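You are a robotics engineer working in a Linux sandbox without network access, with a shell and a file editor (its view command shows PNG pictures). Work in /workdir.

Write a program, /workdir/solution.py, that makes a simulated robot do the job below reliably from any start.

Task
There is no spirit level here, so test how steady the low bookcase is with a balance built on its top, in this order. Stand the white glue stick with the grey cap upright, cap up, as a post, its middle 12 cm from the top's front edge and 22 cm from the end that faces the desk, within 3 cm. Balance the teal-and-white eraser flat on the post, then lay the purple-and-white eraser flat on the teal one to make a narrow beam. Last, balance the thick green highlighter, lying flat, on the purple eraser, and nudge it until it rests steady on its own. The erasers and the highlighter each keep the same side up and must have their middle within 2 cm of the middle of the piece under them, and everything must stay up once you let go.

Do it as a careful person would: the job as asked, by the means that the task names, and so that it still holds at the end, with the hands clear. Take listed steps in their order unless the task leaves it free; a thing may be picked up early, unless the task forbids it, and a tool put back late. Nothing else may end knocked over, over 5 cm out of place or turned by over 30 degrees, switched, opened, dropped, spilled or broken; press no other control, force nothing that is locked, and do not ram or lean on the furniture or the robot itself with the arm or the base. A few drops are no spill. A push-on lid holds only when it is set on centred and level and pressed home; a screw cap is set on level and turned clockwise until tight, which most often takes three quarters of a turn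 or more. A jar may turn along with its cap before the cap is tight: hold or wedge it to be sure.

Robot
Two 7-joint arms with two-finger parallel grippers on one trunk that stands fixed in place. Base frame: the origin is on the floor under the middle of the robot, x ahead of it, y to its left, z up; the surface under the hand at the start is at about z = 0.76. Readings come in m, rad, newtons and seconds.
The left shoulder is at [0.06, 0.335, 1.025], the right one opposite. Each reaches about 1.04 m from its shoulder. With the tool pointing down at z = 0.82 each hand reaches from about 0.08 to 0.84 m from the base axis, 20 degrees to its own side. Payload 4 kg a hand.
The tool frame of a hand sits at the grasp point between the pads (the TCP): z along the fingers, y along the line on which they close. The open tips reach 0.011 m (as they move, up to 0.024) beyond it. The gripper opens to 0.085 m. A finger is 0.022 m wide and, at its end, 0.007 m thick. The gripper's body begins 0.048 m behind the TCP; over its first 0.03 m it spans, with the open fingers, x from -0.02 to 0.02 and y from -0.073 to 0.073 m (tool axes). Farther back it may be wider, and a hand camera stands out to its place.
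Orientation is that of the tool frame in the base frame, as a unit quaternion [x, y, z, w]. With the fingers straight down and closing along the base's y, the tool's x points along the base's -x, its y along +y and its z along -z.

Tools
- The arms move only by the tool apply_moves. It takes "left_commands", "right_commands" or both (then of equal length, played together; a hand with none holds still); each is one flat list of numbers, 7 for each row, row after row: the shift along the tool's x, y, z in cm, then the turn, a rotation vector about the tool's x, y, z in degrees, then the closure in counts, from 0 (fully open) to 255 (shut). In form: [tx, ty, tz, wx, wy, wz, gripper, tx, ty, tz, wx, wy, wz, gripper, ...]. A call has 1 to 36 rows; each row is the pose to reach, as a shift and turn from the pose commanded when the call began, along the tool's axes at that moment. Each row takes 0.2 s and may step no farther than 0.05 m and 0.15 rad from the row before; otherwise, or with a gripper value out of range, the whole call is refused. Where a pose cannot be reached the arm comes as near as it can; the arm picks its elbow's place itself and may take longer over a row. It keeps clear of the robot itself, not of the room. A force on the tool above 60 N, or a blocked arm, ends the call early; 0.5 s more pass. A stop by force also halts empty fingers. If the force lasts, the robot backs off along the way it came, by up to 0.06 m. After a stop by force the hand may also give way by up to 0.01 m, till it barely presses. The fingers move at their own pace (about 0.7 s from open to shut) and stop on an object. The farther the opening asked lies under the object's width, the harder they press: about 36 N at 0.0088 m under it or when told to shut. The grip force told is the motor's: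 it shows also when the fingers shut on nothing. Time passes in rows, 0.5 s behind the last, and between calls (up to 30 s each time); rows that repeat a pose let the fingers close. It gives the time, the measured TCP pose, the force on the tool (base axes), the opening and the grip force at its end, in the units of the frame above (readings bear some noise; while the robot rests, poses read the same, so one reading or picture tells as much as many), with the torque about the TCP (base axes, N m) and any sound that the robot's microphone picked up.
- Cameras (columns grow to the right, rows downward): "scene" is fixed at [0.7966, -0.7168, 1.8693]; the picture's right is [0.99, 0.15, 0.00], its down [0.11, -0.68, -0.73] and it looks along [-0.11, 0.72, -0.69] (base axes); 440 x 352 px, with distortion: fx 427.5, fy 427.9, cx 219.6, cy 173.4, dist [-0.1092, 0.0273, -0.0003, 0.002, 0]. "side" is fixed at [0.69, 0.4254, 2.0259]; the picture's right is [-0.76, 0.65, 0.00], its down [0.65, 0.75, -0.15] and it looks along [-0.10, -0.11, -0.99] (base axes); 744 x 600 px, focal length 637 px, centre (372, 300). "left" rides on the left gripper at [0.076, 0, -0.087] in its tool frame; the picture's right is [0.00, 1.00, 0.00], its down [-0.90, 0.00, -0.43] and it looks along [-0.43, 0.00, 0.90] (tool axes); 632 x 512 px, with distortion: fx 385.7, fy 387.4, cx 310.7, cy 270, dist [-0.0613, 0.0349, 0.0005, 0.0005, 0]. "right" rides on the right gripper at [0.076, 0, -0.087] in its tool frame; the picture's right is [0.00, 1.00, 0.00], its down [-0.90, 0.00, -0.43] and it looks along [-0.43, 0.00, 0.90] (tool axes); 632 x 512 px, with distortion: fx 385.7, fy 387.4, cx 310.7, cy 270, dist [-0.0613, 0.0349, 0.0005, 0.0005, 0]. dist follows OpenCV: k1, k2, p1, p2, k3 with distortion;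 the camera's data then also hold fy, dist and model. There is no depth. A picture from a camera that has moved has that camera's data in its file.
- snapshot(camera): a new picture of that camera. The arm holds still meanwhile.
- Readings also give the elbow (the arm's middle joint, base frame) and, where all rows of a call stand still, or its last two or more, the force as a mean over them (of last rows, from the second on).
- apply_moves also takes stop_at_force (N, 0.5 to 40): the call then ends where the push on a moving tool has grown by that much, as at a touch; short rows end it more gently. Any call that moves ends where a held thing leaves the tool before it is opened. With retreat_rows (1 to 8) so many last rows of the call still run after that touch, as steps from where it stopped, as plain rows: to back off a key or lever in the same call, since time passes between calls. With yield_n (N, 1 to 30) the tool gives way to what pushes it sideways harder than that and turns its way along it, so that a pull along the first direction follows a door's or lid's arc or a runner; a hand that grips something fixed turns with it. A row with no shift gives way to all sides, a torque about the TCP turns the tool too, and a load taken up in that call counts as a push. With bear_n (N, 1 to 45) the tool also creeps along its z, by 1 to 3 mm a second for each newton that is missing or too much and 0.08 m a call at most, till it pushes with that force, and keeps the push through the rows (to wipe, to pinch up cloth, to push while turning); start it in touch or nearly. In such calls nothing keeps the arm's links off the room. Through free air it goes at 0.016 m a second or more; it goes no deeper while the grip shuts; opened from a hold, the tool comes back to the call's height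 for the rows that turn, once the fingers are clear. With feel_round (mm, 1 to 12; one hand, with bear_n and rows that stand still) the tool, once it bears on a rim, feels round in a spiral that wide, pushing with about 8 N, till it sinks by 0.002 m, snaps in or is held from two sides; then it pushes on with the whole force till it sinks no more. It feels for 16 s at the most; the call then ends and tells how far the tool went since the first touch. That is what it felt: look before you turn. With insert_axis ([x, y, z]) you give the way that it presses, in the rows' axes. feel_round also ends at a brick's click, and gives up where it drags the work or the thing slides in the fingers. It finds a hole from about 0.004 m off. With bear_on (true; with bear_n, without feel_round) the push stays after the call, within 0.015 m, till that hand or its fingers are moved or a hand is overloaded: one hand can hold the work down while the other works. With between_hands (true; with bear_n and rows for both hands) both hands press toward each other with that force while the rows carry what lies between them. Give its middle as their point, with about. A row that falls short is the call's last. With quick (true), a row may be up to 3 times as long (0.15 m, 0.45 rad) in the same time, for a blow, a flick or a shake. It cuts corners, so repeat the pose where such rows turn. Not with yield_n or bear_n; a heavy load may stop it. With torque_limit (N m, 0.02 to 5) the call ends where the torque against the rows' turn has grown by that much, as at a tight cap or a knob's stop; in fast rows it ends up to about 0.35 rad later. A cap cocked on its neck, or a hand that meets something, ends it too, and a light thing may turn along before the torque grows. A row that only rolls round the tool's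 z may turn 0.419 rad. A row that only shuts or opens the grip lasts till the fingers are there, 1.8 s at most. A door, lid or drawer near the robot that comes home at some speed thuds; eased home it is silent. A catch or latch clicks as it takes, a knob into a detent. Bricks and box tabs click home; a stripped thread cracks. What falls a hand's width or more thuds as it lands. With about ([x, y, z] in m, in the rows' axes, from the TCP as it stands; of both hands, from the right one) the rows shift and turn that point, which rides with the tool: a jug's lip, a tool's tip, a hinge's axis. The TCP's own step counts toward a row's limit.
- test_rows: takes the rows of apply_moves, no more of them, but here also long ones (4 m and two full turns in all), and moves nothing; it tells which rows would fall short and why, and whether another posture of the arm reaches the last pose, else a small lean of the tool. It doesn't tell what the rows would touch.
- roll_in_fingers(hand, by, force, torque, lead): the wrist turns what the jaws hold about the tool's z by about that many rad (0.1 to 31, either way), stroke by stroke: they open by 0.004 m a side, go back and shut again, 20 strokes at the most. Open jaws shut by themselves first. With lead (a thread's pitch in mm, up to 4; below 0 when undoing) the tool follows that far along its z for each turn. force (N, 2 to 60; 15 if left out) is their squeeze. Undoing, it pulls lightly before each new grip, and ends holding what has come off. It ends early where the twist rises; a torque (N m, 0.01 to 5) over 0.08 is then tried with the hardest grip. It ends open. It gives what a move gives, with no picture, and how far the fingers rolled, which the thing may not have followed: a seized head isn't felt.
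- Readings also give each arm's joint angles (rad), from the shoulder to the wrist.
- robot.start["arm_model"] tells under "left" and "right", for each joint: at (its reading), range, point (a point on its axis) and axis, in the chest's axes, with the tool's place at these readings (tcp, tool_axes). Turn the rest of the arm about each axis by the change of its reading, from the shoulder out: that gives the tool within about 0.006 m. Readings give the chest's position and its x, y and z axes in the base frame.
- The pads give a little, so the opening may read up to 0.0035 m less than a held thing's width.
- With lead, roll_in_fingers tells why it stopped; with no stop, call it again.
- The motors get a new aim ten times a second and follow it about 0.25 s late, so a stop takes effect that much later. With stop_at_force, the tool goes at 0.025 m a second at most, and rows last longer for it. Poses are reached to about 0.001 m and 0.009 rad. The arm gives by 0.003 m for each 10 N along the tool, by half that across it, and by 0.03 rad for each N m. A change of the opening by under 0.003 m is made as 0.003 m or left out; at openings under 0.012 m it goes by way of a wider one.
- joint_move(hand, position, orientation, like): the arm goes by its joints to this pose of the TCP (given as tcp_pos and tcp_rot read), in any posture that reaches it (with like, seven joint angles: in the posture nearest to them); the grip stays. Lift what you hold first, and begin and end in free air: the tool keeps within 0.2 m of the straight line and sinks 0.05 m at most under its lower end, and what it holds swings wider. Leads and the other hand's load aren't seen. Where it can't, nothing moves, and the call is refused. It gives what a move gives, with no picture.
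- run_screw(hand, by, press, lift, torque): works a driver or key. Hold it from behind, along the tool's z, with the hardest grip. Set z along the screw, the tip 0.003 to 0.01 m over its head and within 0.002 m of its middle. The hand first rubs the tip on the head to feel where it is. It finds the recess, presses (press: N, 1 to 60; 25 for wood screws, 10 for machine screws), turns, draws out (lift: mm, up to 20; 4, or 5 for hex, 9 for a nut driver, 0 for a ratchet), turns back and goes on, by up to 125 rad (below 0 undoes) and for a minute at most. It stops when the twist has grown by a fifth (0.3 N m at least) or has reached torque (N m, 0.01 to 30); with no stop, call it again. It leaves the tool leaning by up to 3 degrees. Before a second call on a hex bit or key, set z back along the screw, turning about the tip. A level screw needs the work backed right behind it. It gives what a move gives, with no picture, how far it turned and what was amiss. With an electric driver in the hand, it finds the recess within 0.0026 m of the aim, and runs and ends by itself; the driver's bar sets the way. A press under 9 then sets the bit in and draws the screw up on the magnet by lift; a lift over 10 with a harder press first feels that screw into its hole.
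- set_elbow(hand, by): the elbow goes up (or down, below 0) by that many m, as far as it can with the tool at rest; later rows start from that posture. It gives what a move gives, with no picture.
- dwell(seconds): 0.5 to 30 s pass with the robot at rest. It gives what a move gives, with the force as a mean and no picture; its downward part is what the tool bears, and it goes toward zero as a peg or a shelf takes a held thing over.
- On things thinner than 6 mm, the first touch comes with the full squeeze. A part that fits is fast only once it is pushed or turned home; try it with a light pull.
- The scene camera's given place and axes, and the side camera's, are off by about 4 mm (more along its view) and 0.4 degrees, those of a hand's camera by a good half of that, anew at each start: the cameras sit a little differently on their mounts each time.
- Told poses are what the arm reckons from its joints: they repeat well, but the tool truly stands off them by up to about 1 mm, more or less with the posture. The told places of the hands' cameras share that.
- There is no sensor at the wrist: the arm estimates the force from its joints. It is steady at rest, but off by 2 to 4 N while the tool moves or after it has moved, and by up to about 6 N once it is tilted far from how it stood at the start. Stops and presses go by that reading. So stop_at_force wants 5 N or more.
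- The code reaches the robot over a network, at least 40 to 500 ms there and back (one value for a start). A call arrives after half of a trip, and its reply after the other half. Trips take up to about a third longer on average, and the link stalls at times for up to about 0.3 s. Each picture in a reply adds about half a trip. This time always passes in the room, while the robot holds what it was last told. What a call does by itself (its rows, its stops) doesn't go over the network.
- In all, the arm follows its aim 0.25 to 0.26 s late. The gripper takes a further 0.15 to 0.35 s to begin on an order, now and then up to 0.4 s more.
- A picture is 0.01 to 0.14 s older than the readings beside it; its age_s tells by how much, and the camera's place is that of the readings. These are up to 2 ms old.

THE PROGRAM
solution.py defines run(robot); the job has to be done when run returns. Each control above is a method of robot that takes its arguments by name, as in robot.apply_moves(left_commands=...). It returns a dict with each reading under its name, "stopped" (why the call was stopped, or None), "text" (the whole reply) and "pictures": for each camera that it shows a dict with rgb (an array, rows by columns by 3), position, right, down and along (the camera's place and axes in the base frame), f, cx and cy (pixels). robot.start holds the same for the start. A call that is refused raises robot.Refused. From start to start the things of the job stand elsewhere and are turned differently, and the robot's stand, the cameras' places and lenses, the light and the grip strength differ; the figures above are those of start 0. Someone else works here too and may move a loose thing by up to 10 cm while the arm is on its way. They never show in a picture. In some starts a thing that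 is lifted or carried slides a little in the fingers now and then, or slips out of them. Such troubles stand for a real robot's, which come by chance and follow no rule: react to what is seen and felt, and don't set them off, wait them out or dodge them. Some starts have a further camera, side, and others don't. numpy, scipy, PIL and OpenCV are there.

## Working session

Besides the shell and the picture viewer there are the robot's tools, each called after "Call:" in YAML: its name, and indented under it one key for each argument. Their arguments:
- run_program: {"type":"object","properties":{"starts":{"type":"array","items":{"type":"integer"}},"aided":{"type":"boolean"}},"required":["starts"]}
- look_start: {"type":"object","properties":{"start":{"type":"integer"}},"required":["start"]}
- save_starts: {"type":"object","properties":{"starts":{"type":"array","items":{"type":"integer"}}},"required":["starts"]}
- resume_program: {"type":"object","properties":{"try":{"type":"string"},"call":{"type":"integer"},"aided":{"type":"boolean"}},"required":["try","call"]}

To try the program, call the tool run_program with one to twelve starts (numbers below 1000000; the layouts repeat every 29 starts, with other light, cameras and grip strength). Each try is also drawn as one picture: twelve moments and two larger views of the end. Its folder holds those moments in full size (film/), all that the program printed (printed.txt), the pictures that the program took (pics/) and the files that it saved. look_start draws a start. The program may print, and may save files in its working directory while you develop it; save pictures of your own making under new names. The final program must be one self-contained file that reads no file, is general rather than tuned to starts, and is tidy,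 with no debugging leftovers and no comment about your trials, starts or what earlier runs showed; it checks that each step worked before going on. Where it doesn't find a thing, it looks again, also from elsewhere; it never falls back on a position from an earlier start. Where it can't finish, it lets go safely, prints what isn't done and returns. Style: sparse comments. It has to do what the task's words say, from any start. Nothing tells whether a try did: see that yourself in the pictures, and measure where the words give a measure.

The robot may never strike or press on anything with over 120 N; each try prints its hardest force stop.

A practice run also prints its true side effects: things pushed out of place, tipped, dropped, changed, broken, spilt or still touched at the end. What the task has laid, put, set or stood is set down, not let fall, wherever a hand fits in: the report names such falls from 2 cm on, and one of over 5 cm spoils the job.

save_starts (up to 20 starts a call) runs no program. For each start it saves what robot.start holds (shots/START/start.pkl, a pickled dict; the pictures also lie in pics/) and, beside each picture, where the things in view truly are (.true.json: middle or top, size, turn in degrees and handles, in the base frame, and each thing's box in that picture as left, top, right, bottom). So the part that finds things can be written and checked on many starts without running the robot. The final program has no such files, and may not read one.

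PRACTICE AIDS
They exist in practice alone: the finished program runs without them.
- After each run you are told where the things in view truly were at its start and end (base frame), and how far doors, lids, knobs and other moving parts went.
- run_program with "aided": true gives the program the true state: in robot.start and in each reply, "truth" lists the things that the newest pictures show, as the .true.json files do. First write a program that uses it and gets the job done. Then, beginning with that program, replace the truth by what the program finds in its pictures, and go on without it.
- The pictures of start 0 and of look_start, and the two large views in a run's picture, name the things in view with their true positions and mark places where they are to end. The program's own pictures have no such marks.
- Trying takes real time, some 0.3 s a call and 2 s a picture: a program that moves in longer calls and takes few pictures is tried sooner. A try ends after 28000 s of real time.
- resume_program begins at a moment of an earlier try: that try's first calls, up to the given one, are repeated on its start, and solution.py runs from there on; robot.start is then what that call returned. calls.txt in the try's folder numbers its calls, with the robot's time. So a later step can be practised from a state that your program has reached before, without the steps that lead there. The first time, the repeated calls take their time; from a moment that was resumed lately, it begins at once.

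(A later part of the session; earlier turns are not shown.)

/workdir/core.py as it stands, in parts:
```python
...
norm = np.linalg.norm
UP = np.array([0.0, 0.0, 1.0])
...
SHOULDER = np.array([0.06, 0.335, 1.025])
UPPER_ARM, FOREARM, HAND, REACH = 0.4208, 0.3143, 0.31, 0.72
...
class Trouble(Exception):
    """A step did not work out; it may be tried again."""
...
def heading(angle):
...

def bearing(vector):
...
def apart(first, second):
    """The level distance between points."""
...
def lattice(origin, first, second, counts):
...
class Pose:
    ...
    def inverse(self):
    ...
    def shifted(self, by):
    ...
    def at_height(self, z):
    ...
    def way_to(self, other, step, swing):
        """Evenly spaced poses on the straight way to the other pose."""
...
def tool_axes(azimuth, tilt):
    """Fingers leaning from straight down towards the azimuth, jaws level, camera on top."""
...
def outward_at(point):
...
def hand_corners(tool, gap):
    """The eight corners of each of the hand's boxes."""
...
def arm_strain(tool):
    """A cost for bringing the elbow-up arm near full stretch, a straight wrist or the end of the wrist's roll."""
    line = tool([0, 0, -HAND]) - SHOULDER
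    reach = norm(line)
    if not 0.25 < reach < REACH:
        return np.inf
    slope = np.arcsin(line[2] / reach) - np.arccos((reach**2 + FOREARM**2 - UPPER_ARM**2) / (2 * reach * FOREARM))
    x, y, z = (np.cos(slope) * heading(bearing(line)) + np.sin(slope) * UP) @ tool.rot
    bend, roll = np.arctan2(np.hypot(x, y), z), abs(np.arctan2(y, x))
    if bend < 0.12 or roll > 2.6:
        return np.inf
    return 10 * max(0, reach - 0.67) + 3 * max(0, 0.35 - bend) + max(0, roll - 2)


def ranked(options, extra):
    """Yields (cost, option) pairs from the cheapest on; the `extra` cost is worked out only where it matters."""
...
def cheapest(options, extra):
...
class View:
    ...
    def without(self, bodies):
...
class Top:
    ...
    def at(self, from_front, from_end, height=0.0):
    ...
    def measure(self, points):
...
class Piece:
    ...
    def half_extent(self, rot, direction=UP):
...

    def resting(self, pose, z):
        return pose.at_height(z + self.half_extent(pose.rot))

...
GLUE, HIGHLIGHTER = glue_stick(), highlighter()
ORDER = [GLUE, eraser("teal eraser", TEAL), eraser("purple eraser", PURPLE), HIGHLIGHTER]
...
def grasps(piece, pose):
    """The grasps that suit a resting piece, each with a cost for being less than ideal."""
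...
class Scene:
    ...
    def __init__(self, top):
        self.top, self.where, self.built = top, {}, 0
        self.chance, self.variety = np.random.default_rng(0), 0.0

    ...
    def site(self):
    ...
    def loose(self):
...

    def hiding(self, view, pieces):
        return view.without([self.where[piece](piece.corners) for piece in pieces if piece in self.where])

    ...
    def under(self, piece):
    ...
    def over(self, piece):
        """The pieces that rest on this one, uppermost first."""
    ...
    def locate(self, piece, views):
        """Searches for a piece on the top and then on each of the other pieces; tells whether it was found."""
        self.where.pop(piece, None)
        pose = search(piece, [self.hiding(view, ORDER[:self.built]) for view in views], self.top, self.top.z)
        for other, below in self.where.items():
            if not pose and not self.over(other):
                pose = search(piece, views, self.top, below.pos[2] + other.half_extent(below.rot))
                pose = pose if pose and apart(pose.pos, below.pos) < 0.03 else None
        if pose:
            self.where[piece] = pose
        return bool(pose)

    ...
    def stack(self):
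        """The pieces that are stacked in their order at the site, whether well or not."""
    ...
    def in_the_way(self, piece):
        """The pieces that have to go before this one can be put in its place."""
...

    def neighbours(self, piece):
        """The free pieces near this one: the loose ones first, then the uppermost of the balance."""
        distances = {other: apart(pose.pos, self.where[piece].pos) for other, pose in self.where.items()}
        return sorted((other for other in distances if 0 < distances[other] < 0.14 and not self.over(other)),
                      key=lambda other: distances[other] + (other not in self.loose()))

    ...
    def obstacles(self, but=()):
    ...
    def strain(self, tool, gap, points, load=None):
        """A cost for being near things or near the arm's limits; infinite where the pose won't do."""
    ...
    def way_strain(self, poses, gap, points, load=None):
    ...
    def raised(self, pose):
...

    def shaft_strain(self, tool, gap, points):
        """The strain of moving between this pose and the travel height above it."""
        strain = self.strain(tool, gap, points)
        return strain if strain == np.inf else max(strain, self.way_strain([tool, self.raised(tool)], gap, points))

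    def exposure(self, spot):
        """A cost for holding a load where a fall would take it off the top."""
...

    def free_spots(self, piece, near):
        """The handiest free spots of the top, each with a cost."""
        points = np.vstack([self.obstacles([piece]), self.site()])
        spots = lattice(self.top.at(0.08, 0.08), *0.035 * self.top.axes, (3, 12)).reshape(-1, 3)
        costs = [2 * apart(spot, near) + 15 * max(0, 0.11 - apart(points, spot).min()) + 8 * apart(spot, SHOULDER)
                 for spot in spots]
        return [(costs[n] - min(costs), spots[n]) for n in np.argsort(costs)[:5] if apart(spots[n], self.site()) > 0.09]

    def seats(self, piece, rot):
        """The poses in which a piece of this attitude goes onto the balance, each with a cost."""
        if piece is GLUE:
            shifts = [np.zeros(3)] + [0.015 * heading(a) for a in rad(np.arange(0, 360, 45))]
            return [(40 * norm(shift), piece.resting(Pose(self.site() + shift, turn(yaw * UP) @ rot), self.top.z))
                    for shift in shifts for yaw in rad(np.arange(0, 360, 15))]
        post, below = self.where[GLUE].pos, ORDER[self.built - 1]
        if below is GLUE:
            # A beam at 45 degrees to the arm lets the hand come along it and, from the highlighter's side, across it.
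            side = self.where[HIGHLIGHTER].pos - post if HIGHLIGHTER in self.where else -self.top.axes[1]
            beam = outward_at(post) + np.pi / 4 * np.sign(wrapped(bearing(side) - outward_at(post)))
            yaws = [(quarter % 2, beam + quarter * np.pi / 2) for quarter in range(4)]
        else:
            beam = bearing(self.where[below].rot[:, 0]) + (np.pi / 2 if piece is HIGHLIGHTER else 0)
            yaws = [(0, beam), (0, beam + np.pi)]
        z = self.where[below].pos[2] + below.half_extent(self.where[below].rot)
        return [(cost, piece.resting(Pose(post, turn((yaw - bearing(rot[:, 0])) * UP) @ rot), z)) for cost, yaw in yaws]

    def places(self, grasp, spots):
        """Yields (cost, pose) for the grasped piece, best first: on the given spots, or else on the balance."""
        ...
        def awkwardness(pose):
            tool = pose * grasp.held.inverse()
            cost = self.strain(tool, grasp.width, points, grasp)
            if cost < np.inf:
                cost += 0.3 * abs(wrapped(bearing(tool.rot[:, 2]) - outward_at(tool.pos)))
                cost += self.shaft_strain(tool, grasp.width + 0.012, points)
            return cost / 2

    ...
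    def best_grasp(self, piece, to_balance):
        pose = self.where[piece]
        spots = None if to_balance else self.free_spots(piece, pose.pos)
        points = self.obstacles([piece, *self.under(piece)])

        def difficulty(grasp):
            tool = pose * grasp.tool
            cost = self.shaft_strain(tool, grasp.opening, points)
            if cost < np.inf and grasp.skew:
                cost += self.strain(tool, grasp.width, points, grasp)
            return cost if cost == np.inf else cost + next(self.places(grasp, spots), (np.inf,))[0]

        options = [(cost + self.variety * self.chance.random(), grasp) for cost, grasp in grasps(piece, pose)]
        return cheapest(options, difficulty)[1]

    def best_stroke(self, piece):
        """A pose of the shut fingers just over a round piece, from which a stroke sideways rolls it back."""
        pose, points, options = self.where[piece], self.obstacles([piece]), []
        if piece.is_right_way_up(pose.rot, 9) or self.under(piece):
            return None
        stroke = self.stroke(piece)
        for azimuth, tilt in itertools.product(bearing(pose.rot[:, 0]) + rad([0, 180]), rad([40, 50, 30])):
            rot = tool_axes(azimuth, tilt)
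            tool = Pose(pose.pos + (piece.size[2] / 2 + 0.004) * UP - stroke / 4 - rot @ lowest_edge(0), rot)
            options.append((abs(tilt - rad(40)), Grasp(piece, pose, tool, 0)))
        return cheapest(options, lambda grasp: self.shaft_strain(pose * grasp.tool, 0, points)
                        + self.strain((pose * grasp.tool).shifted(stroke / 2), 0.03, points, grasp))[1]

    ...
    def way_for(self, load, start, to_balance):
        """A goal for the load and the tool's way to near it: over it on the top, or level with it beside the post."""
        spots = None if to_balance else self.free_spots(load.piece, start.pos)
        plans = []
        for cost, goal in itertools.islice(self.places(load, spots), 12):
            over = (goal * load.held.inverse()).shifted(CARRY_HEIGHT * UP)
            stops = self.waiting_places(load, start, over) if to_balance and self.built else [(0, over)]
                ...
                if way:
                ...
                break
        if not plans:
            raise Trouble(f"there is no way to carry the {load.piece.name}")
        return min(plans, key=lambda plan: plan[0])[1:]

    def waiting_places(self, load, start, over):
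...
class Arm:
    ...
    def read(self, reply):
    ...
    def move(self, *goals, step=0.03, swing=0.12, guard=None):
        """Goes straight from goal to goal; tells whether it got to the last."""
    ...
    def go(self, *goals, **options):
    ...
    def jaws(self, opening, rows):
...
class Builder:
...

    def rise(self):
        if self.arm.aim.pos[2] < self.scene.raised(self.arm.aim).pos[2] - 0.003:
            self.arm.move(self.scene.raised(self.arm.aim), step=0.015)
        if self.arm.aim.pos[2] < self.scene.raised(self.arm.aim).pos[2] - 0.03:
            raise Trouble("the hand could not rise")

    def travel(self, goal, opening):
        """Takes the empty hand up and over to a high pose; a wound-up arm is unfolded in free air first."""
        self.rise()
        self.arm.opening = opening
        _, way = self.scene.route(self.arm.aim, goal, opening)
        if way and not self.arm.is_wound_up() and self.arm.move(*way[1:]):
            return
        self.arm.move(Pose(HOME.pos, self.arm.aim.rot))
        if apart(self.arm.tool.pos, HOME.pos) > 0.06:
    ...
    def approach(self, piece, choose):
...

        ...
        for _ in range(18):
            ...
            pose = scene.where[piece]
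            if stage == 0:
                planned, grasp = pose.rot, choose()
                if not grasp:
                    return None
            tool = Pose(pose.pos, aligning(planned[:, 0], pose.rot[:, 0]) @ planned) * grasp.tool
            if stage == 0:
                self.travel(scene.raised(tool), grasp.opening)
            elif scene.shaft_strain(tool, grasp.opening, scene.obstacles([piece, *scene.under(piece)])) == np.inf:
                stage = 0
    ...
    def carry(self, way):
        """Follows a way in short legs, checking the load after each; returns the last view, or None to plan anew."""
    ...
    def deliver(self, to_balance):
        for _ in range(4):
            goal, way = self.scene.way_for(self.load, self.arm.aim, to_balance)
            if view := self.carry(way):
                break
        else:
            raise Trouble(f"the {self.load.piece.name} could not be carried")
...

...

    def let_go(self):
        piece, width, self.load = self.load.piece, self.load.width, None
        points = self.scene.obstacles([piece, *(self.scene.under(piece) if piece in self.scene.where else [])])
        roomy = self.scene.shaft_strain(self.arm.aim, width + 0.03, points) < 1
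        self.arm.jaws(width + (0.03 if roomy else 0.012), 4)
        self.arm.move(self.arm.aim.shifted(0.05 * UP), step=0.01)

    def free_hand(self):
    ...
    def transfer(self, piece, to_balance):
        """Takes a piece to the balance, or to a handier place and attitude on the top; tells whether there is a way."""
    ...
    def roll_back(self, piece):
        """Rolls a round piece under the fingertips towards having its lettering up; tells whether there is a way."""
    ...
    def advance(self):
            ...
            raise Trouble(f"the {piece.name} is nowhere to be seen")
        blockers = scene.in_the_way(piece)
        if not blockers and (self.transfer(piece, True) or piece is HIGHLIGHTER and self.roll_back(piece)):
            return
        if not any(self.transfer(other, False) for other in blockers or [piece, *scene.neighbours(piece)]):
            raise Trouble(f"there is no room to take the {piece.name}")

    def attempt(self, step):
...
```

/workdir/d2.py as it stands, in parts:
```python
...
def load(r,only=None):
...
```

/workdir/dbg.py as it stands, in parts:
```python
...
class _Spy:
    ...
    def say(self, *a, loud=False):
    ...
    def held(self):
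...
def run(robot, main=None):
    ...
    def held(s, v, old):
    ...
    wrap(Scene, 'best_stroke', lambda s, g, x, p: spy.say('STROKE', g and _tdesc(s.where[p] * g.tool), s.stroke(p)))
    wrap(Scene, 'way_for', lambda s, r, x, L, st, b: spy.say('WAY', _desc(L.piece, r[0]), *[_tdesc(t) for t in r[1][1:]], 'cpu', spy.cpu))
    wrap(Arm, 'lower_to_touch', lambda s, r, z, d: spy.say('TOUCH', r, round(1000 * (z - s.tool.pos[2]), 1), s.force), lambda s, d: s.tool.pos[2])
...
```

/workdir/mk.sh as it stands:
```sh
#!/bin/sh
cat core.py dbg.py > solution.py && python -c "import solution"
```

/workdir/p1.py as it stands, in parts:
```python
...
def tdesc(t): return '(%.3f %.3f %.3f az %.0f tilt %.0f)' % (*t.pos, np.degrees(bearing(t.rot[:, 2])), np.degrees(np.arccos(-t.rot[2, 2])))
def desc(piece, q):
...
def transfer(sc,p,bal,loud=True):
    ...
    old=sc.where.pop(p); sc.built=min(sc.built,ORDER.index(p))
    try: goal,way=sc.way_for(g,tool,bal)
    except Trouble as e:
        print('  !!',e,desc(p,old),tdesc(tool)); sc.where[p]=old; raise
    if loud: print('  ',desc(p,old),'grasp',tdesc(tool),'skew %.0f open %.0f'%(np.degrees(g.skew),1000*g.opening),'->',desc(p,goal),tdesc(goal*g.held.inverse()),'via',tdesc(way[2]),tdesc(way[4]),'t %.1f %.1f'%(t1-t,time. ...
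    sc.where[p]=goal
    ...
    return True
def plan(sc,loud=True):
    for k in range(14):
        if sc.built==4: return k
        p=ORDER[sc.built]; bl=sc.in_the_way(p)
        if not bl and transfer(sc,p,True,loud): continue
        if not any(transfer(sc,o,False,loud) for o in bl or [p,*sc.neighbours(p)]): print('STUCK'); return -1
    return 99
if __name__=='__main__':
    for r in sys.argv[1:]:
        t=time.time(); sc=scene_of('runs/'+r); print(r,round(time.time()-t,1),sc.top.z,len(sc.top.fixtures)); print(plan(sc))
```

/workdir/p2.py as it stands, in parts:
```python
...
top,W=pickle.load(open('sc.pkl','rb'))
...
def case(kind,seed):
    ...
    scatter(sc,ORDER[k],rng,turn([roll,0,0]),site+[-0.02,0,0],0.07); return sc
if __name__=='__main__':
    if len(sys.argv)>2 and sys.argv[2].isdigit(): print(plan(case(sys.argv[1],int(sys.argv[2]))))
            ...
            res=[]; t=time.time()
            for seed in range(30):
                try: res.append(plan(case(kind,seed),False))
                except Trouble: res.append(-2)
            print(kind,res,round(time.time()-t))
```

```bash
cd /workdir && cat > p3.py <<'E'
from p2 import *
from collections import Counter
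def why(sc,tool,gap,points,load=None):
    line = tool([0, 0, -HAND]) - SHOULDER
    if norm(line)>=REACH: return 'reach'
    if arm_strain(tool)==np.inf: return 'wrist'
    c=hand_corners(tool,gap)
    if sc.top.depth - sc.top.measure(c)[0].max()<0.002: return 'wall'
    if sc.strain(tool,gap,np.array([[0,0,0.]]))==np.inf: return 'top'
    if sc.strain(tool,gap,sc.top.fixtures,load)==np.inf: return 'fixt'
    if sc.strain(tool,gap,points,load)==np.inf: return 'piece'
    return None
def report(sc,p):
    pose=sc.where[p]; pts=sc.obstacles([p,*sc.under(p)]); C=Counter()
    for cost,g in grasps(p,pose):
        t=pose*g.tool
        w=why(sc,t,g.opening,pts)
        if not w:
            for q in t.way_to(sc.raised(t),0.015,1):
                w=why(sc,q,g.opening,pts)
                if w: w='up-'+w; break
        if not w and next(sc.places(g,None),None) is None: w='noseat'
        C[w]+=1
    return desc(p,pose),dict(C)
if __name__=='__main__':
    for kind,seeds in (('stand',(1,8,18,21)),('lie',(0,1,2,4,7,8)),('teal_up',(2,10,23,24,25,26)),('purple_up',(1,2,17,21,27)),('hl_up',(1,2,11,14,23,24))):
        for s in seeds:
            sc=case(kind,s); print(kind,s,*report(sc,ORDER[sc.built]))
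E
timeout 500 python p3.py
```

```text
stand 1 glue(0.737 0.693 0.950 yaw 0 up 0) {'reach': 12, 'fixt': 38, 'up-fixt': 12, 'wrist': 4}
stand 8 glue(0.785 0.721 0.950 yaw 0 up 0) {'reach': 24, 'fixt': 38, 'up-fixt': 2, 'wrist': 2}
stand 18 glue(0.868 0.425 0.950 yaw 0 up 0) {'reach': 24, 'fixt': 30, 'wrist': 2, 'up-fixt': 10}
stand 21 glue(0.903 0.446 0.950 yaw 0 up 0) {'reach': 28, 'fixt': 32, 'wrist': 2, 'up-fixt': 4}
lie 0 glue(0.806 0.194 0.914 yaw 16 up 90) {'noseat': 68, 'up-reach': 28, 'reach': 10, 'wrist': 4}
lie 1 glue(0.821 0.261 0.914 yaw 58 up 90) {'up-reach': 38, 'noseat': 20, 'reach': 82}
lie 2 glue(0.810 0.167 0.914 yaw -33 up 90) {'noseat': 67, 'up-reach': 24, 'up-fixt': 2, 'piece': 3, 'reach': 8, 'fixt': 2, 'wrist': 4}
lie 4 glue(0.751 0.191 0.914 yaw 32 up 90) {'noseat': 79, 'up-reach': 14, 'reach': 30, 'wrist': 6, 'piece': 1}
lie 7 glue(0.797 0.224 0.914 yaw -49 up 90) {'noseat': 60, 'reach': 24, 'fixt': 6, 'wrist': 6, 'up-reach': 24}
lie 8 glue(0.730 0.266 0.914 yaw 43 up 90) {'noseat': 86, 'up-reach': 16, 'reach': 20, 'wrist': 4, 'fixt': 4}
teal_up 2 teal(0.790 0.167 0.907 yaw -33 up 0) {'piece': 54, 'up-reach': 14, 'reach': 12}
teal_up 10 teal(0.836 0.263 0.907 yaw 171 up 0) {'reach': 62, 'piece': 28, 'wrist': 20}
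teal_up 23 teal(0.841 0.246 0.907 yaw -73 up 0) {'reach': 50, 'piece': 30}
teal_up 24 teal(0.871 0.227 0.907 yaw -129 up 0) {'piece': 36, 'reach': 44}
teal_up 25 teal(0.850 0.166 0.907 yaw 49 up 0) {'reach': 48, 'up-reach': 1, 'piece': 31}
teal_up 26 teal(0.886 0.296 0.907 yaw -140 up 0) {'fixt': 18, 'reach': 32, 'piece': 30}
purple_up 1 purple(0.801 0.261 0.907 yaw 58 up 0) {'piece': 50, 'reach': 10, 'up-piece': 20}
purple_up 2 purple(0.790 0.167 0.907 yaw -33 up 0) {'piece': 54, 'up-reach': 14, 'reach': 12}
purple_up 17 purple(0.854 0.227 0.907 yaw -136 up 0) {'piece': 54, 'reach': 26}
purple_up 21 purple(0.802 0.309 0.907 yaw -75 up 0) {'reach': 84, 'fixt': 16, 'piece': 16, 'up-piece': 14}
purple_up 27 purple(0.865 0.258 0.907 yaw 49 up 0) {'reach': 32, 'piece': 36, 'up-piece': 12}
hl_up 1 hl(0.801 0.261 0.910 yaw 58 up 0) {'piece': 70, 'reach': 70}
hl_up 2 hl(0.790 0.167 0.910 yaw -33 up 0) {'piece': 98, 'up-piece': 6, 'wrist': 4, 'reach': 2}
hl_up 11 hl(0.779 0.298 0.910 yaw -119 up 0) {'reach': 50, 'fixt': 8, 'piece': 72, 'up-piece': 10}
hl_up 14 hl(0.826 0.135 0.910 yaw -78 up 0) {'reach': 106, 'piece': 26, 'fixt': 8}
hl_up 23 hl(0.841 0.246 0.910 yaw -73 up 0) {'reach': 116, 'fixt': 6, 'piece': 15, 'up-piece': 3}
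hl_up 24 hl(0.871 0.227 0.910 yaw -129 up 0) {'reach': 106, 'piece': 34}
```

```bash
cd /workdir && python - <<'E'
import json,glob
G=[]
for s in range(29):
    seen={}
    for f in glob.glob(f'shots/{s}/**/*.true.json',recursive=True):
        d=json.load(open(f)); d=d if isinstance(d,list) else d.get('things',d)
        for t in d: seen[t['name']]=t
    g=seen.get('glue stick'); G.append(g and [round(x,3) for x in g['centre'][:2]])
    if s==0:
        for n,t in seen.items(): print(n,{k:v for k,v in t.items() if k not in('name','box')})
print(G)
E
grep -h MOVED runs/0{09,11}*/dbg.txt 2>/dev/null | grep glue | cut -c1-120 | head -20
```

```text
glue stick {'centre': [0.818, 0.064, 0.948], 'size': [0.025, 0.024, 0.097], 'yaw': -11.0, 'tilt': 0, 'foot_top_z': [0.9, 0.997]}
low bookcase top {'top': [0.838, 0.37, 0.9], 'size': [0.77, 0.31], 'yaw': -90.0}
eraser {'centre': [0.74, 0.03, 0.906], 'size': [0.062, 0.022, 0.012], 'yaw': 0.0, 'tilt': 0, 'foot_top_z': [0.9, 0.912]}
highlighter {'centre': [0.78, 0.1, 0.908], 'size': [0.122, 0.017, 0.017], 'yaw': 0.0, 'tilt': 0, 'foot_top_z': [0.9, 0.917]}
mug {'centre': [0.53, -0.2, 0.807], 'size': [0.116, 0.078, 0.095], 'yaw': -50.0, 'tilt': 0, 'foot_top_z': [0.76, 0.855], 'handles': [[0.564, -0.241, 0.815]]}
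code slip {'centre': [0.51, -0.325, 0.761], 'corners': [[0.563, -0.296, 0.76], [0.464, -0.285, 0.76], [0.457, -0.355, 0.76], [0.556, -0.365, 0.76]], 'top_z': 0.761, 'own_corners': [[0.457, -0.355, 0.76], [0.556, -0.365, 0.76], [0.563, -0.296, 0.76], [0.464, -0.285, 0.76]], 'lies_open': 1.0}
[[0.818, 0.064], [0.692, 0.308], [0.693, 0.443], [0.89, 0.397], [0.919, 0.293], [0.833, 0.371], [0.956, 0.144], [0.732, 0.28], [0.923, 0.307], [0.94, 0.296], [0.874, 0.364], [0.741, 0.153], [0.771, 0.274], [0.908, 0.094], [0.909, 0.29], [0.855, 0.317], [0.93, 0.258], [0.771, 0.353], [0.944, 0.171], [0.699, 0.148], [0.879, 0.107], [0.906, 0.131], [0.813, 0.294], [0.94, 0.113], [0.912, 0.241], [0.778, 0.402], [0.929, 0.186], [0.889, 0.127], [0.904, 0.113]]
[163 208s] MOVED glue [0.798, 0.2, 0.948] [0.796, 0.198, 0.949] -104.0 3 tcp [0.7883 0.2136 1.0441]
[83 135s] MOVED glue [0.831, 0.292, 0.913] [0.828, 0.282, 0.913] -104.0 90 tcp [0.8224 0.3152 0.9858]
```

View /workdir/start0/pics/000_side.png

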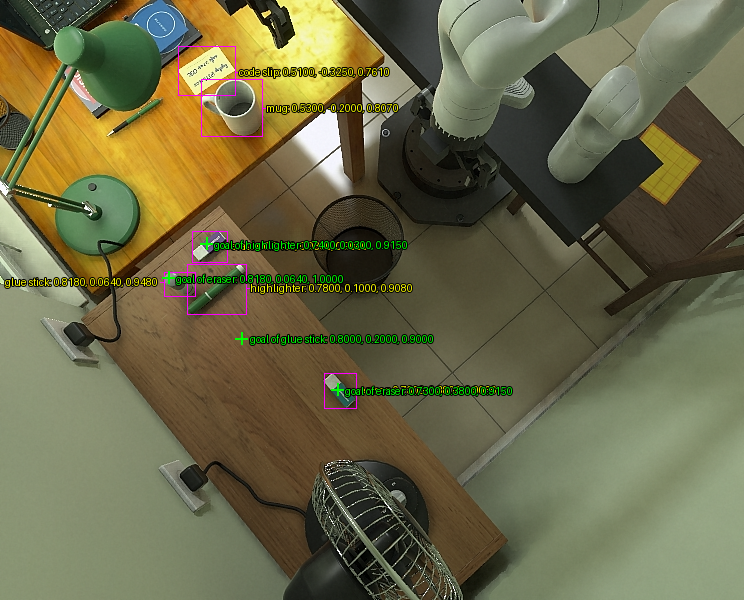

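```bash
cd /workdir && cp core.py old/core_v2a.py && cat > ed.py <<'E'
class Ed:
    def __init__(self,f='core.py'): self.f=f; self.s=open(f).read()
    def rep(self,a,b,n=1):
        assert self.s.count(a)==n,(a,self.s.count(a))
        self.s=self.s.replace(a,b)
    def fun(self,name,new,indent=4):
        import re
        pad=' '*indent
        m=list(re.finditer(r'^%sdef %s\(.*?(?=^\n+ {0,%d}[^\s]|\Z)'%(pad,name,indent),self.s,re.S|re.M))
        assert len(m)==1,(name,len(m))
        self.s=self.s[:m[0].start()]+new.lstrip('\n')+self.s[m[0].end():]
    def save(self): open(self.f,'w').write(self.s)
E
python - <<'E'
from ed import Ed
e=Ed()
e.rep('''    def resting(self, pose, z):''','''    def summit(self, pose):
        return pose.pos[2] + self.half_extent(pose.rot)

    def resting(self, pose, z):''')
e.rep("below.pos[2] + other.half_extent(below.rot))","other.summit(below))")
e.rep("z = self.where[below].pos[2] + below.half_extent(self.where[below].rot)","z = below.summit(self.where[below])")
e.rep("        self.top, self.where, self.built = top, {}, 0\n","        self.top, self.where, self.built, self.hemmed_in = top, {}, 0, None\n")
e.fun('shaft_strain','''
    def shaft(self, tool, gap, points, summit):
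        """The best way to the travel height, with its cost: straight up past the summit, then up or slanting back."""
        if self.strain(tool, gap, points) == np.inf:
            return np.inf, None
        knee = tool.at_height(max(tool.pos[2], summit + 0.04))
        ways = [(2 * back, [tool, knee, self.raised(knee).shifted(-back * heading(outward_at(tool.pos)))])
                for back in (0, 0.06, 0.14)]
        return cheapest(ways, lambda way: self.way_strain(way, gap, points))

    def access(self, piece, tool, gap):
        """The shaft from a pose of the hand at this piece."""
        return self.shaft(tool, gap, self.obstacles([piece, *self.under(piece)]), piece.summit(self.where[piece]))
''')
e.fun('neighbours','''
    def blockers(self, piece):
        """The uppermost of the fewest pieces whose removal lets the hand get at this one."""
        others = sorted(set(self.where) - {piece, *self.under(piece)},
                        key=lambda other: (other not in self.loose(), apart(self.where[other].pos, self.where[piece].pos)))
        for group in [[other] for other in others if not self.over(other)] + [self.stack(), others]:
            scene = copy.copy(self)
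            scene.where = {other: pose for other, pose in self.where.items() if other is piece or other not in group}
            if scene.best_grasp(piece, False):
                return [other for other in group if other is not piece and not self.over(other)]
        return []
''')
e.fun('free_spots','''
    def free_spots(self, piece, near):
        """The handiest free spots of the top, each with a cost."""
        points = self.obstacles([piece])
        if piece is not GLUE or self.hemmed_in not in (None, GLUE):
            points = np.vstack([points, self.site()])
        spots = lattice(self.top.at(0.06, 0.07), *0.035 * self.top.axes, (3, 12)).reshape(-1, 3)
        costs = [2 * apart(spot, near) + 20 * max(0, 0.13 - apart(points, spot).min()) + 8 * apart(spot, SHOULDER)
                 + self.exposure(spot) / 2 + self.variety * self.chance.random() for spot in spots]
        return [(costs[n] - min(costs), spots[n]) for n in np.argsort(costs)[:10]]
''')
e.rep("cost += self.shaft_strain(tool, grasp.width + 0.012, points)","cost += self.shaft(tool, grasp.width + 0.012, points, piece.summit(pose))[0]")
e.rep('''        points = self.obstacles([piece, *self.under(piece)])

        def difficulty''','''
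        def difficulty''')
e.rep('''cost = self.shaft_strain(tool, grasp.opening, points)
            if cost < np.inf and grasp.skew:
                cost += self.strain(tool, grasp.width, points, grasp)''','''cost = self.access(piece, tool, grasp.opening)[0]
            if cost < np.inf and grasp.skew:
                cost += self.strain(tool, grasp.width, self.obstacles([piece]), grasp)''')
e.rep("lambda grasp: self.shaft_strain(pose * grasp.tool, 0, points)","lambda grasp: self.access(piece, pose * grasp.tool, 0)[0]")
e.fun('rise','''
    def rise(self):
        scene, arm = self.scene, self.arm
        if arm.aim.pos[2] > scene.raised(arm.aim).pos[2] - 0.003:
            return
        near = [piece for piece, pose in scene.where.items() if apart(pose(piece.skin), arm.aim.pos).min() < 0.03]
        summit = max([scene.top.z, *(piece.summit(scene.where[piece]) for piece in near)])
        _, way = scene.shaft(arm.aim, arm.opening, scene.obstacles(near), summit)
        _, knee, high = way or (None, arm.aim.shifted(0.04 * UP), scene.raised(arm.aim))
        arm.move(knee, step=0.01)
        arm.move(high, step=0.02)
        if arm.aim.pos[2] < max(summit + 0.04, scene.top.z + 0.14):
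            raise Trouble("the hand could not rise")
''')
e.rep('''            if stage == 0:
                self.travel(scene.raised(tool), grasp.opening)
            elif scene.shaft_strain(tool, grasp.opening, scene.obstacles([piece, *scene.under(piece)])) == np.inf:
                stage = 0
                continue
            elif stage == 1:
                self.arm.go(tool.at_height(pose.pos[2] + piece.half_extent(pose.rot) + 0.04), step=0.02)
''','''            _, way = scene.access(piece, tool, grasp.opening)
            if not way:
                stage = 0
                continue
            if stage == 0:
                self.travel(way[2], grasp.opening)
            elif stage == 1:
                self.arm.go(way[2], way[1], step=0.02)
''')
e.fun('let_go','''
    def let_go(self):
        piece, width, self.load = self.load.piece, self.load.width, None
        roomy = piece in self.scene.where and self.scene.access(piece, self.arm.aim, width + 0.03)[0] < 1
        self.arm.jaws(width + (0.03 if roomy else 0.012), 4)
        self.rise()
''')
e.rep('''        blockers = scene.in_the_way(piece)
        if not blockers and (self.transfer(piece, True) or piece is HIGHLIGHTER and self.roll_back(piece)):
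            return
        if not any(self.transfer(other, False) for other in blockers or [piece, *scene.neighbours(piece)]):
            raise Trouble(f"there is no room to take the {piece.name}")
''','''        if scene.hemmed_in not in scene.where:
            others = scene.in_the_way(piece)
            if not others and (self.transfer(piece, True) or piece is HIGHLIGHTER and self.roll_back(piece)):
                return
            scene.hemmed_in = (others or [piece])[0]
        if not scene.over(scene.hemmed_in) and self.transfer(scene.hemmed_in, False):
            scene.hemmed_in = None
        elif not any(self.transfer(other, False) for other in scene.blockers(scene.hemmed_in)):
            piece, scene.hemmed_in = scene.hemmed_in, None
            raise Trouble(f"there is no room to take the {piece.name}")
''')
e.save()
e=Ed('p1.py')
e.fun('plan','''
def plan(sc,loud=True):
    for k in range(14):
        if sc.built==4: return k
        p=ORDER[sc.built]
        if sc.hemmed_in not in sc.where:
            bl=sc.in_the_way(p)
            if not bl and transfer(sc,p,True,loud): continue
            sc.hemmed_in=(bl or [p])[0]
        if not sc.over(sc.hemmed_in) and transfer(sc,sc.hemmed_in,False,loud): sc.hemmed_in=None
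        elif not any(transfer(sc,o,False,loud) for o in sc.blockers(sc.hemmed_in)): return -1
    return 99
''',0)
e.rep("    return 99\n","    return 99\nif __name__=='__main__':\n    pass\n") if False else None
e.save()
E
tail -12 p1.py; sed -i 's/for seed in range(30)/for seed in range(int(os.environ.get("N",30)))/; s/print(kind,res,round(time.time()-t))/print(kind,res,round(time.time()-t),flush=True)/' p2.py; export OMP_NUM_THREADS=1; (N=12 timeout 400 python p2.py lie > o1.txt 2>&1 & timeout 400 python p2.py stand teal_up purple_up hl_up > o2.txt 2>&1; wait); cat o1.txt o2.txt | cut -c1-200
```

```text
    return True
def plan(sc,loud=True):
    for k in range(14):
        if sc.built==4: return k
        p=ORDER[sc.built]
        if sc.hemmed_in not in sc.where:
            bl=sc.in_the_way(p)
            if not bl and transfer(sc,p,True,loud): continue
            sc.hemmed_in=(bl or [p])[0]
        if not sc.over(sc.hemmed_in) and transfer(sc,sc.hemmed_in,False,loud): sc.hemmed_in=None
        elif not any(transfer(sc,o,False,loud) for o in sc.blockers(sc.hemmed_in)): return -1
    return 99
lie [5, 5, 5, 4, 5, 4, 4, 5, 5, 4, 5, 4] 51
  !! there is no way to carry the glue stick glue(0.737 0.693 0.950 yaw 0 up 0) (0.734 0.695 0.956 az -32 tilt 60)
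stand [4, -2, 4, 4, 4, 4, 4, 4, -1, 4, 4, 4, 4, 4, 4, 4, 4, 4, 4, 4, 4, -1, 4, 4, 4, 4, 4, 4, 4, 4] 22
teal_up [3, 3, 3, 3, 3, 3, 3, 3, 3, 3, 99, 3, 3, 3, 3, 3, 3, 6, 3, 3, 3, 3, 3, 6, 6, 5, 6, 3, 3, 3] 29
purple_up [2, 2, 2, 2, 2, 2, 2, 2, 2, 2, 7, 2, 2, 2, 2, 2, 2, 7, 2, 2, 2, 2, 2, 99, 7, 4, 7, 5, 2, 2] 43
  !! there is no way to carry the highlighter hl(0.750 0.146 0.910 yaw -65 up 0) (0.723 0.204 0.927 az -65 tilt 58)
hl_up [1, 8, 1, 1, 1, 1, 1, 1, 1, 1, 1, 1, 1, 1, 1, 1, 1, -2, 1, 1, 1, 1, 1, 6, 8, 1, 1, 8, 1, 1] 36
```

```bash
cd /workdir; export OMP_NUM_THREADS=1; for a in "teal_up 10" "purple_up 23" "hl_up 17" "lie 0" "lie 1"; do echo "== $a"; timeout 100 python p2.py $a 2>&1 | grep -v "no grasp" | head -5 | sed 's/ via.* t / t /' | cut -c1-210; done
```

```text
== teal_up 10
   glue(0.797 0.203 0.950 yaw 7 up 0) grasp (0.794 0.204 0.957 az -10 tilt 40) skew 0 open 55 -> glue(0.736 0.333 0.950 yaw 33 up 0) (0.733 0.332 0.957 az 15 tilt 40) t 0.0 0.1
   teal(0.836 0.263 0.907 yaw 171 up 0) grasp (0.831 0.264 0.931 az -9 tilt 30) skew 0 open 52 -> teal(0.737 0.228 0.907 yaw 165 up 0) (0.732 0.229 0.931 az -15 tilt 30) t 0.4 0.1
   teal(0.737 0.228 0.907 yaw 165 up 0) grasp (0.732 0.229 0.931 az -15 tilt 30) skew 0 open 52 -> teal(0.737 0.228 0.907 yaw 165 up 0) (0.732 0.229 0.931 az -15 tilt 30) t 0.1 0.0
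   teal(0.737 0.228 0.907 yaw 165 up 0) grasp (0.732 0.229 0.931 az -15 tilt 30) skew 0 open 52 -> teal(0.737 0.228 0.907 yaw 165 up 0) (0.732 0.229 0.931 az -15 tilt 30) t 0.1 0.0
   teal(0.737 0.228 0.907 yaw 165 up 0) grasp (0.732 0.229 0.931 az -15 tilt 30) skew 0 open 52 -> teal(0.737 0.228 0.907 yaw 165 up 0) (0.732 0.229 0.931 az -15 tilt 30) t 0.1 0.0
== purple_up 23
   teal(0.797 0.203 1.004 yaw -55 up 0) grasp (0.792 0.211 1.027 az -55 tilt 40) skew 0 open 52 -> teal(0.736 0.333 0.907 yaw -30 up 0) (0.728 0.338 0.930 az -30 tilt 40) t 0.3 0.1
   glue(0.797 0.203 0.950 yaw 7 up 0) grasp (0.794 0.204 0.957 az -10 tilt 40) skew 0 open 55 -> glue(0.737 0.228 0.950 yaw -12 up 0) (0.734 0.229 0.957 az -30 tilt 40) t 0.1 0.1
   glue(0.737 0.228 0.950 yaw -12 up 0) grasp (0.734 0.229 0.957 az -24 tilt 40) skew 0 open 55 -> glue(0.737 0.228 0.950 yaw -18 up 0) (0.734 0.229 0.957 az -30 tilt 40) t 0.2 0.1
   glue(0.737 0.228 0.950 yaw -18 up 0) grasp (0.734 0.229 0.957 az -24 tilt 40) skew 0 open 55 -> glue(0.737 0.228 0.950 yaw -24 up 0) (0.734 0.229 0.957 az -30 tilt 40) t 0.2 0.1
   glue(0.737 0.228 0.950 yaw -24 up 0) grasp (0.734 0.229 0.957 az -24 tilt 40) skew 0 open 55 -> glue(0.737 0.228 0.950 yaw -30 up 0) (0.734 0.229 0.957 az -30 tilt 40) t 0.2 0.1
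== hl_up 17
  !! there is no way to carry the highlighter hl(0.750 0.146 0.910 yaw -65 up 0) (0.723 0.204 0.927 az -65 tilt 58)
Traceback (most recent call last):
  File "/workdir/p2.py", line 29, in <module>
    if len(sys.argv)>2 and sys.argv[2].isdigit(): print(plan(case(sys.argv[1],int(sys.argv[2]))))
                                                        ~~~~^^^^^^^^^^^^^^^^^^^^^^^^^^^^^^^^^^^^
== lie 0
   glue(0.806 0.194 0.914 yaw 16 up 90) grasp (0.797 0.191 0.930 az 16 tilt 40) skew 0 open 55 -> glue(0.737 0.228 0.914 yaw 60 up 90) (0.732 0.220 0.930 az 60 tilt 40) t 4.0 0.1
   glue(0.737 0.228 0.914 yaw 60 up 90) grasp (0.737 0.232 0.931 az -78 tilt 30) skew 42 open 85 -> glue(0.782 0.203 0.950 yaw 106 up 0) (0.765 0.203 0.955 az -0 tilt 60) t 1.8 0.0
   teal(0.729 0.381 0.907 yaw -91 up 0) grasp (0.727 0.381 0.926 az -1 tilt 30) skew 0 open 85 -> teal(0.782 0.203 1.004 yaw -55 up 0) (0.780 0.202 1.023 az 35 tilt 30) t 0.1 0.1
   purple(0.740 0.031 0.907 yaw 0 up 0) grasp (0.730 0.031 0.930 az 0 tilt 40) skew 0 open 52 -> purple(0.782 0.203 1.016 yaw -55 up 0) (0.777 0.211 1.039 az -55 tilt 40) t 0.0 0.1
   hl(0.779 0.102 0.910 yaw 0 up 0) grasp (0.770 0.102 0.930 az 0 tilt 40) skew 0 open 47 -> hl(0.782 0.203 1.030 yaw 35 up 0) (0.774 0.198 1.050 az 35 tilt 40) t 0.0 0.1
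== lie 1
   glue(0.821 0.261 0.914 yaw 58 up 90) grasp (0.816 0.253 0.930 az 58 tilt 40) skew 0 open 55 -> glue(0.737 0.228 0.914 yaw 75 up 90) (0.734 0.219 0.930 az 75 tilt 40) t 2.4 0.1
   glue(0.737 0.228 0.914 yaw 75 up 90) grasp (0.734 0.236 0.930 az -63 tilt 40) skew 42 open 85 -> glue(0.797 0.203 0.950 yaw -13 up 0) (0.782 0.199 0.959 az 15 tilt 50) t 1.0 0.1
   teal(0.729 0.381 0.907 yaw -91 up 0) grasp (0.723 0.381 0.925 az -1 tilt 40) skew 0 open 85 -> teal(0.797 0.203 1.004 yaw -55 up 0) (0.792 0.200 1.022 az 35 tilt 40) t 0.1 0.1
   purple(0.740 0.031 0.907 yaw 0 up 0) grasp (0.730 0.031 0.930 az 0 tilt 40) skew 0 open 52 -> purple(0.797 0.203 1.016 yaw -55 up 0) (0.792 0.211 1.039 az -55 tilt 40) t 0.0 0.2
   hl(0.779 0.102 0.910 yaw 0 up 0) grasp (0.770 0.102 0.930 az 0 tilt 40) skew 0 open 47 -> hl(0.797 0.203 1.030 yaw 35 up 0) (0.789 0.198 1.050 az 35 tilt 40) t 0.0 0.1
```

```bash
cd /workdir && python - <<'E'
import pickle,numpy as np
s=pickle.load(open('shots/0/start.pkl','rb'))
m=s['arm_model']['left']
print(type(m), m.keys() if isinstance(m,dict) else len(m))
for j in (m['joints'] if 'joints' in m else m): print(j)
E
```

```text
<class 'dict'> dict_keys(['at', 'range', 'point', 'axis', 'slides', 'tcp', 'tool_axes'])
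at
range
point
axis
slides
tcp
tool_axes
```

```bash
cd /workdir && python - <<'E'
import pickle,numpy as np
s=pickle.load(open('shots/0/start.pkl','rb'))
m=s['arm_model']['left']
for k,v in m.items(): print(k,np.round(v,3).tolist())
E
```

```text
at [-0.059, 0.084, -0.351, 1.365, 0.031, 1.695, 2.853]
range [[-3.054, 3.054], [-2.199, 2.199], [-3.054, 3.054], [0.035, 2.531], [-3.054, 3.054], [-2.042, 2.042], [-3.054, 3.054]]
point [[0.06, 0.33, -0.128], [0.06, 0.335, 0.0], [0.077, 0.343, 0.21], [0.093, 0.338, 0.42], [0.289, 0.273, 0.446], [0.39, 0.243, 0.459], [0.39, 0.243, 0.292]]
axis [[0.0, 0.0, -1.0], [-0.059, 0.998, 0.0], [0.084, 0.005, 0.996], [0.287, 0.958, -0.029], [0.951, -0.281, 0.126], [0.283, 0.959, 0.001], [0.003, 0.001, -1.0]]Traceback (most recent call last):
  File "<stdin>", line 4, in <module>
    return _wrapfunc(a, 'round', decimals=decimals, out=out)
    return _wrapit(obj, method, *args, **kwds)
    result = getattr(arr, method)(*args, **kwds)
numpy._core._exceptions._UFuncOutputCastingError: Cannot cast ufunc 'multiply' output from dtype('float64') to dtype('bool') with casting rule 'same_kind'
```

```bash
cd /workdir && python - <<'E'
from ed import Ed
e=Ed()
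e.rep('''    x, y, z = (np.cos(slope) * heading(bearing(line)) + np.sin(slope) * UP) @ tool.rot
    bend, roll = np.arctan2(np.hypot(x, y), z), abs(np.arctan2(y, x))
    if bend < 0.12''','''    wrist = tool_axes(bearing(line), np.pi / 2 + slope).T @ tool.rot
    bend, roll = np.arccos(min(wrist[2, 2], 1)), max(abs(bearing(wrist[2])), abs(bearing(-wrist[:, 2])))
    if bend < 0.12''')
e.rep("or the end of the wrist's roll.","or the end of a roll joint.")
e.rep('''            scene = copy.copy(self)
            scene.where = {other: pose for other, pose in self.where.items() if other is piece or other not in group}
            if scene.best_grasp(piece, False):
''','''            if self.without(set(group) - {piece}).best_grasp(piece, False):
''')
e.rep('''    def hiding(self, view, pieces):''','''    def without(self, pieces):
        scene = copy.copy(self)
        scene.where = {piece: pose for piece, pose in self.where.items() if piece not in pieces}
        scene.built = min([self.built, *map(ORDER.index, pieces)])
        return scene

    def hiding(self, view, pieces):''')
e.fun('free_spots','''
    def free_spots(self, piece, near):
        """The handiest free spots of the top, each with a cost. They leave the site and a hemmed-in piece clear."""
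        points = self.obstacles([piece])
        spots = lattice(self.top.at(0.06, 0.07), *0.035 * self.top.axes, (3, 12)).reshape(-1, 3)
        if piece is not GLUE:
            spots = spots[apart(spots, self.site()) > 0.11]
        if self.hemmed_in is not piece and self.hemmed_in in self.where:
            spots = spots[apart(spots, self.where[self.hemmed_in].pos) > 0.15]
        costs = [2 * apart(spot, near) + 20 * max(0, 0.13 - apart(points, spot).min()) + 8 * apart(spot, SHOULDER)
                 + self.exposure(spot) / 2 + self.variety * self.chance.random() for spot in spots]
        return [(costs[n] - min(costs), spots[n]) for n in np.argsort(costs)[:10]]
''')
e.rep('''        return cheapest(options, difficulty)[1]
''','''        for _, grasp in itertools.islice(ranked(options, difficulty), 10):
            if self.without([piece]).way_for(grasp, pose * grasp.held.inverse(), to_balance):
                return grasp
        return None
''')
e.rep('''        if not plans:
            raise Trouble(f"there is no way to carry the {load.piece.name}")
        return min(plans, key=lambda plan: plan[0])[1:]
''','''        return min(plans, key=lambda plan: plan[0])[1:] if plans else None
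''')
e.rep('''            goal, way = self.scene.way_for(self.load, self.arm.aim, to_balance)
            if view := self.carry(way):
                break
''','''            plan = self.scene.way_for(self.load, self.arm.aim, to_balance)
            if not plan:
                raise Trouble(f"there is no way to carry the {self.load.piece.name}")
            goal, way = plan
            if view := self.carry(way):
                break
''')
e.save()
e=Ed('p1.py')
e.rep('''    try: goal,way=sc.way_for(g,tool,bal)
    except Trouble as e:
        print('  !!',e,desc(p,old),tdesc(tool)); sc.where[p]=old; raise
''','''    goal,way=sc.way_for(g,tool,bal)
''')
e.save()
e=Ed('dbg.py')
e.rep("lambda s, r, x, L, st, b: spy.say('WAY'","lambda s, r, x, L, st, b: s is spy.b.scene and r and spy.say('WAY'")
e.save()
E
export OMP_NUM_THREADS=1; (N=30 timeout 500 python p2.py lie teal_edge > o1.txt 2>&1 & timeout 500 python p2.py stand teal_up purple_up hl_up > o2.txt 2>&1; wait); cat o1.txt o2.txt | cut -c1-200
```

```text
stand [4, -1, 4, 4, 4, 4, 4, 4, -1, 4, 4, 4, 4, 4, 4, 4, 4, 4, 4, 4, 4, -1, 4, 4, 4, 4, 4, 4, 4, 4] 50
teal_up [3, 3, 3, 3, 3, 3, 3, 3, 3, 3, 6, 3, 3, 3, 3, 3, 3, 6, 3, 3, 3, 3, 3, 6, 6, 5, 6, 3, 3, 3] 51
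purple_up [2, 2, 2, 2, 2, 2, 2, 2, 2, 2, 7, 2, 2, 2, 2, 2, 2, 7, 2, 2, 2, 2, 2, 7, 7, 4, 7, 5, 2, 2] 59
hl_up [1, 8, 1, 1, 1, 1, 1, 1, 1, 1, 1, 1, 8, 1, 1, 1, 1, 1, 1, 1, 1, -1, 1, -1, 8, 1, 1, 8, 1, 1] 96
```

```bash
cd /workdir && ./mk.sh && echo ok
```

```text
ok
```

Call:
run_program:
  starts: [16]
  aided: true

```text
start 16: the program ran to its end; ended at 255 s after 206 calls; force stops 0; side effects: none; picture: runs/014_start16/film.png
truly, at the start (base frame, m): glue stick middle [0.93, 0.258, 0.948], turned -83.0 degrees; low bookcase top top [0.838, 0.37, 0.9], turned -90.0 degrees; eraser middle [0.73, 0.38, 0.906], turned -90.0 degrees; eraser middle [0.74, 0.03, 0.906], turned 0.0 degrees; highlighter middle [0.78, 0.1, 0.908], turned 0.0 degrees; mug middle [0.53, -0.2, 0.807], turned -50.0 degrees
truly, at the end (base frame, m): glue stick middle [0.796, 0.201, 0.948], turned -48.0 degrees; low bookcase top top [0.838, 0.37, 0.9], turned -90.0 degrees; eraser middle [0.795, 0.202, 1.003], turned -55.0 degrees; eraser middle [0.795, 0.201, 1.014], turned -55.0 degrees; highlighter middle [0.794, 0.203, 1.028], turned 34.0 degrees; desk fan vanes middle [0.803, 0.58, 1.165], turned to 0.0 degrees (shut 0.0, open 180.0)
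truly, parts that move: desk fan vanes turns from 0 (shut) to 180 (open) degrees: 0 at the start, 0 to 0 on the way, 0 at the end; desk fan speed dial turns from 0 (shut) to 120 (open) degrees: 0 at the start, 0 to 0 on the way, 0 at the end; desk lamp switch slides from 0 (shut) to 2 (open) mm: -0 at the start, -0 to -0 on the way, -0 at the end
The glue stick stands 11.9 cm from the front edge and 22.1 cm from the desk end.
The teal eraser lies 1 mm off the middle of the piece below.
The purple eraser lies 1 mm off the middle of the piece below.
The highlighter lies 2 mm off the middle of the piece below.
[206 254s] END cpu 14
```

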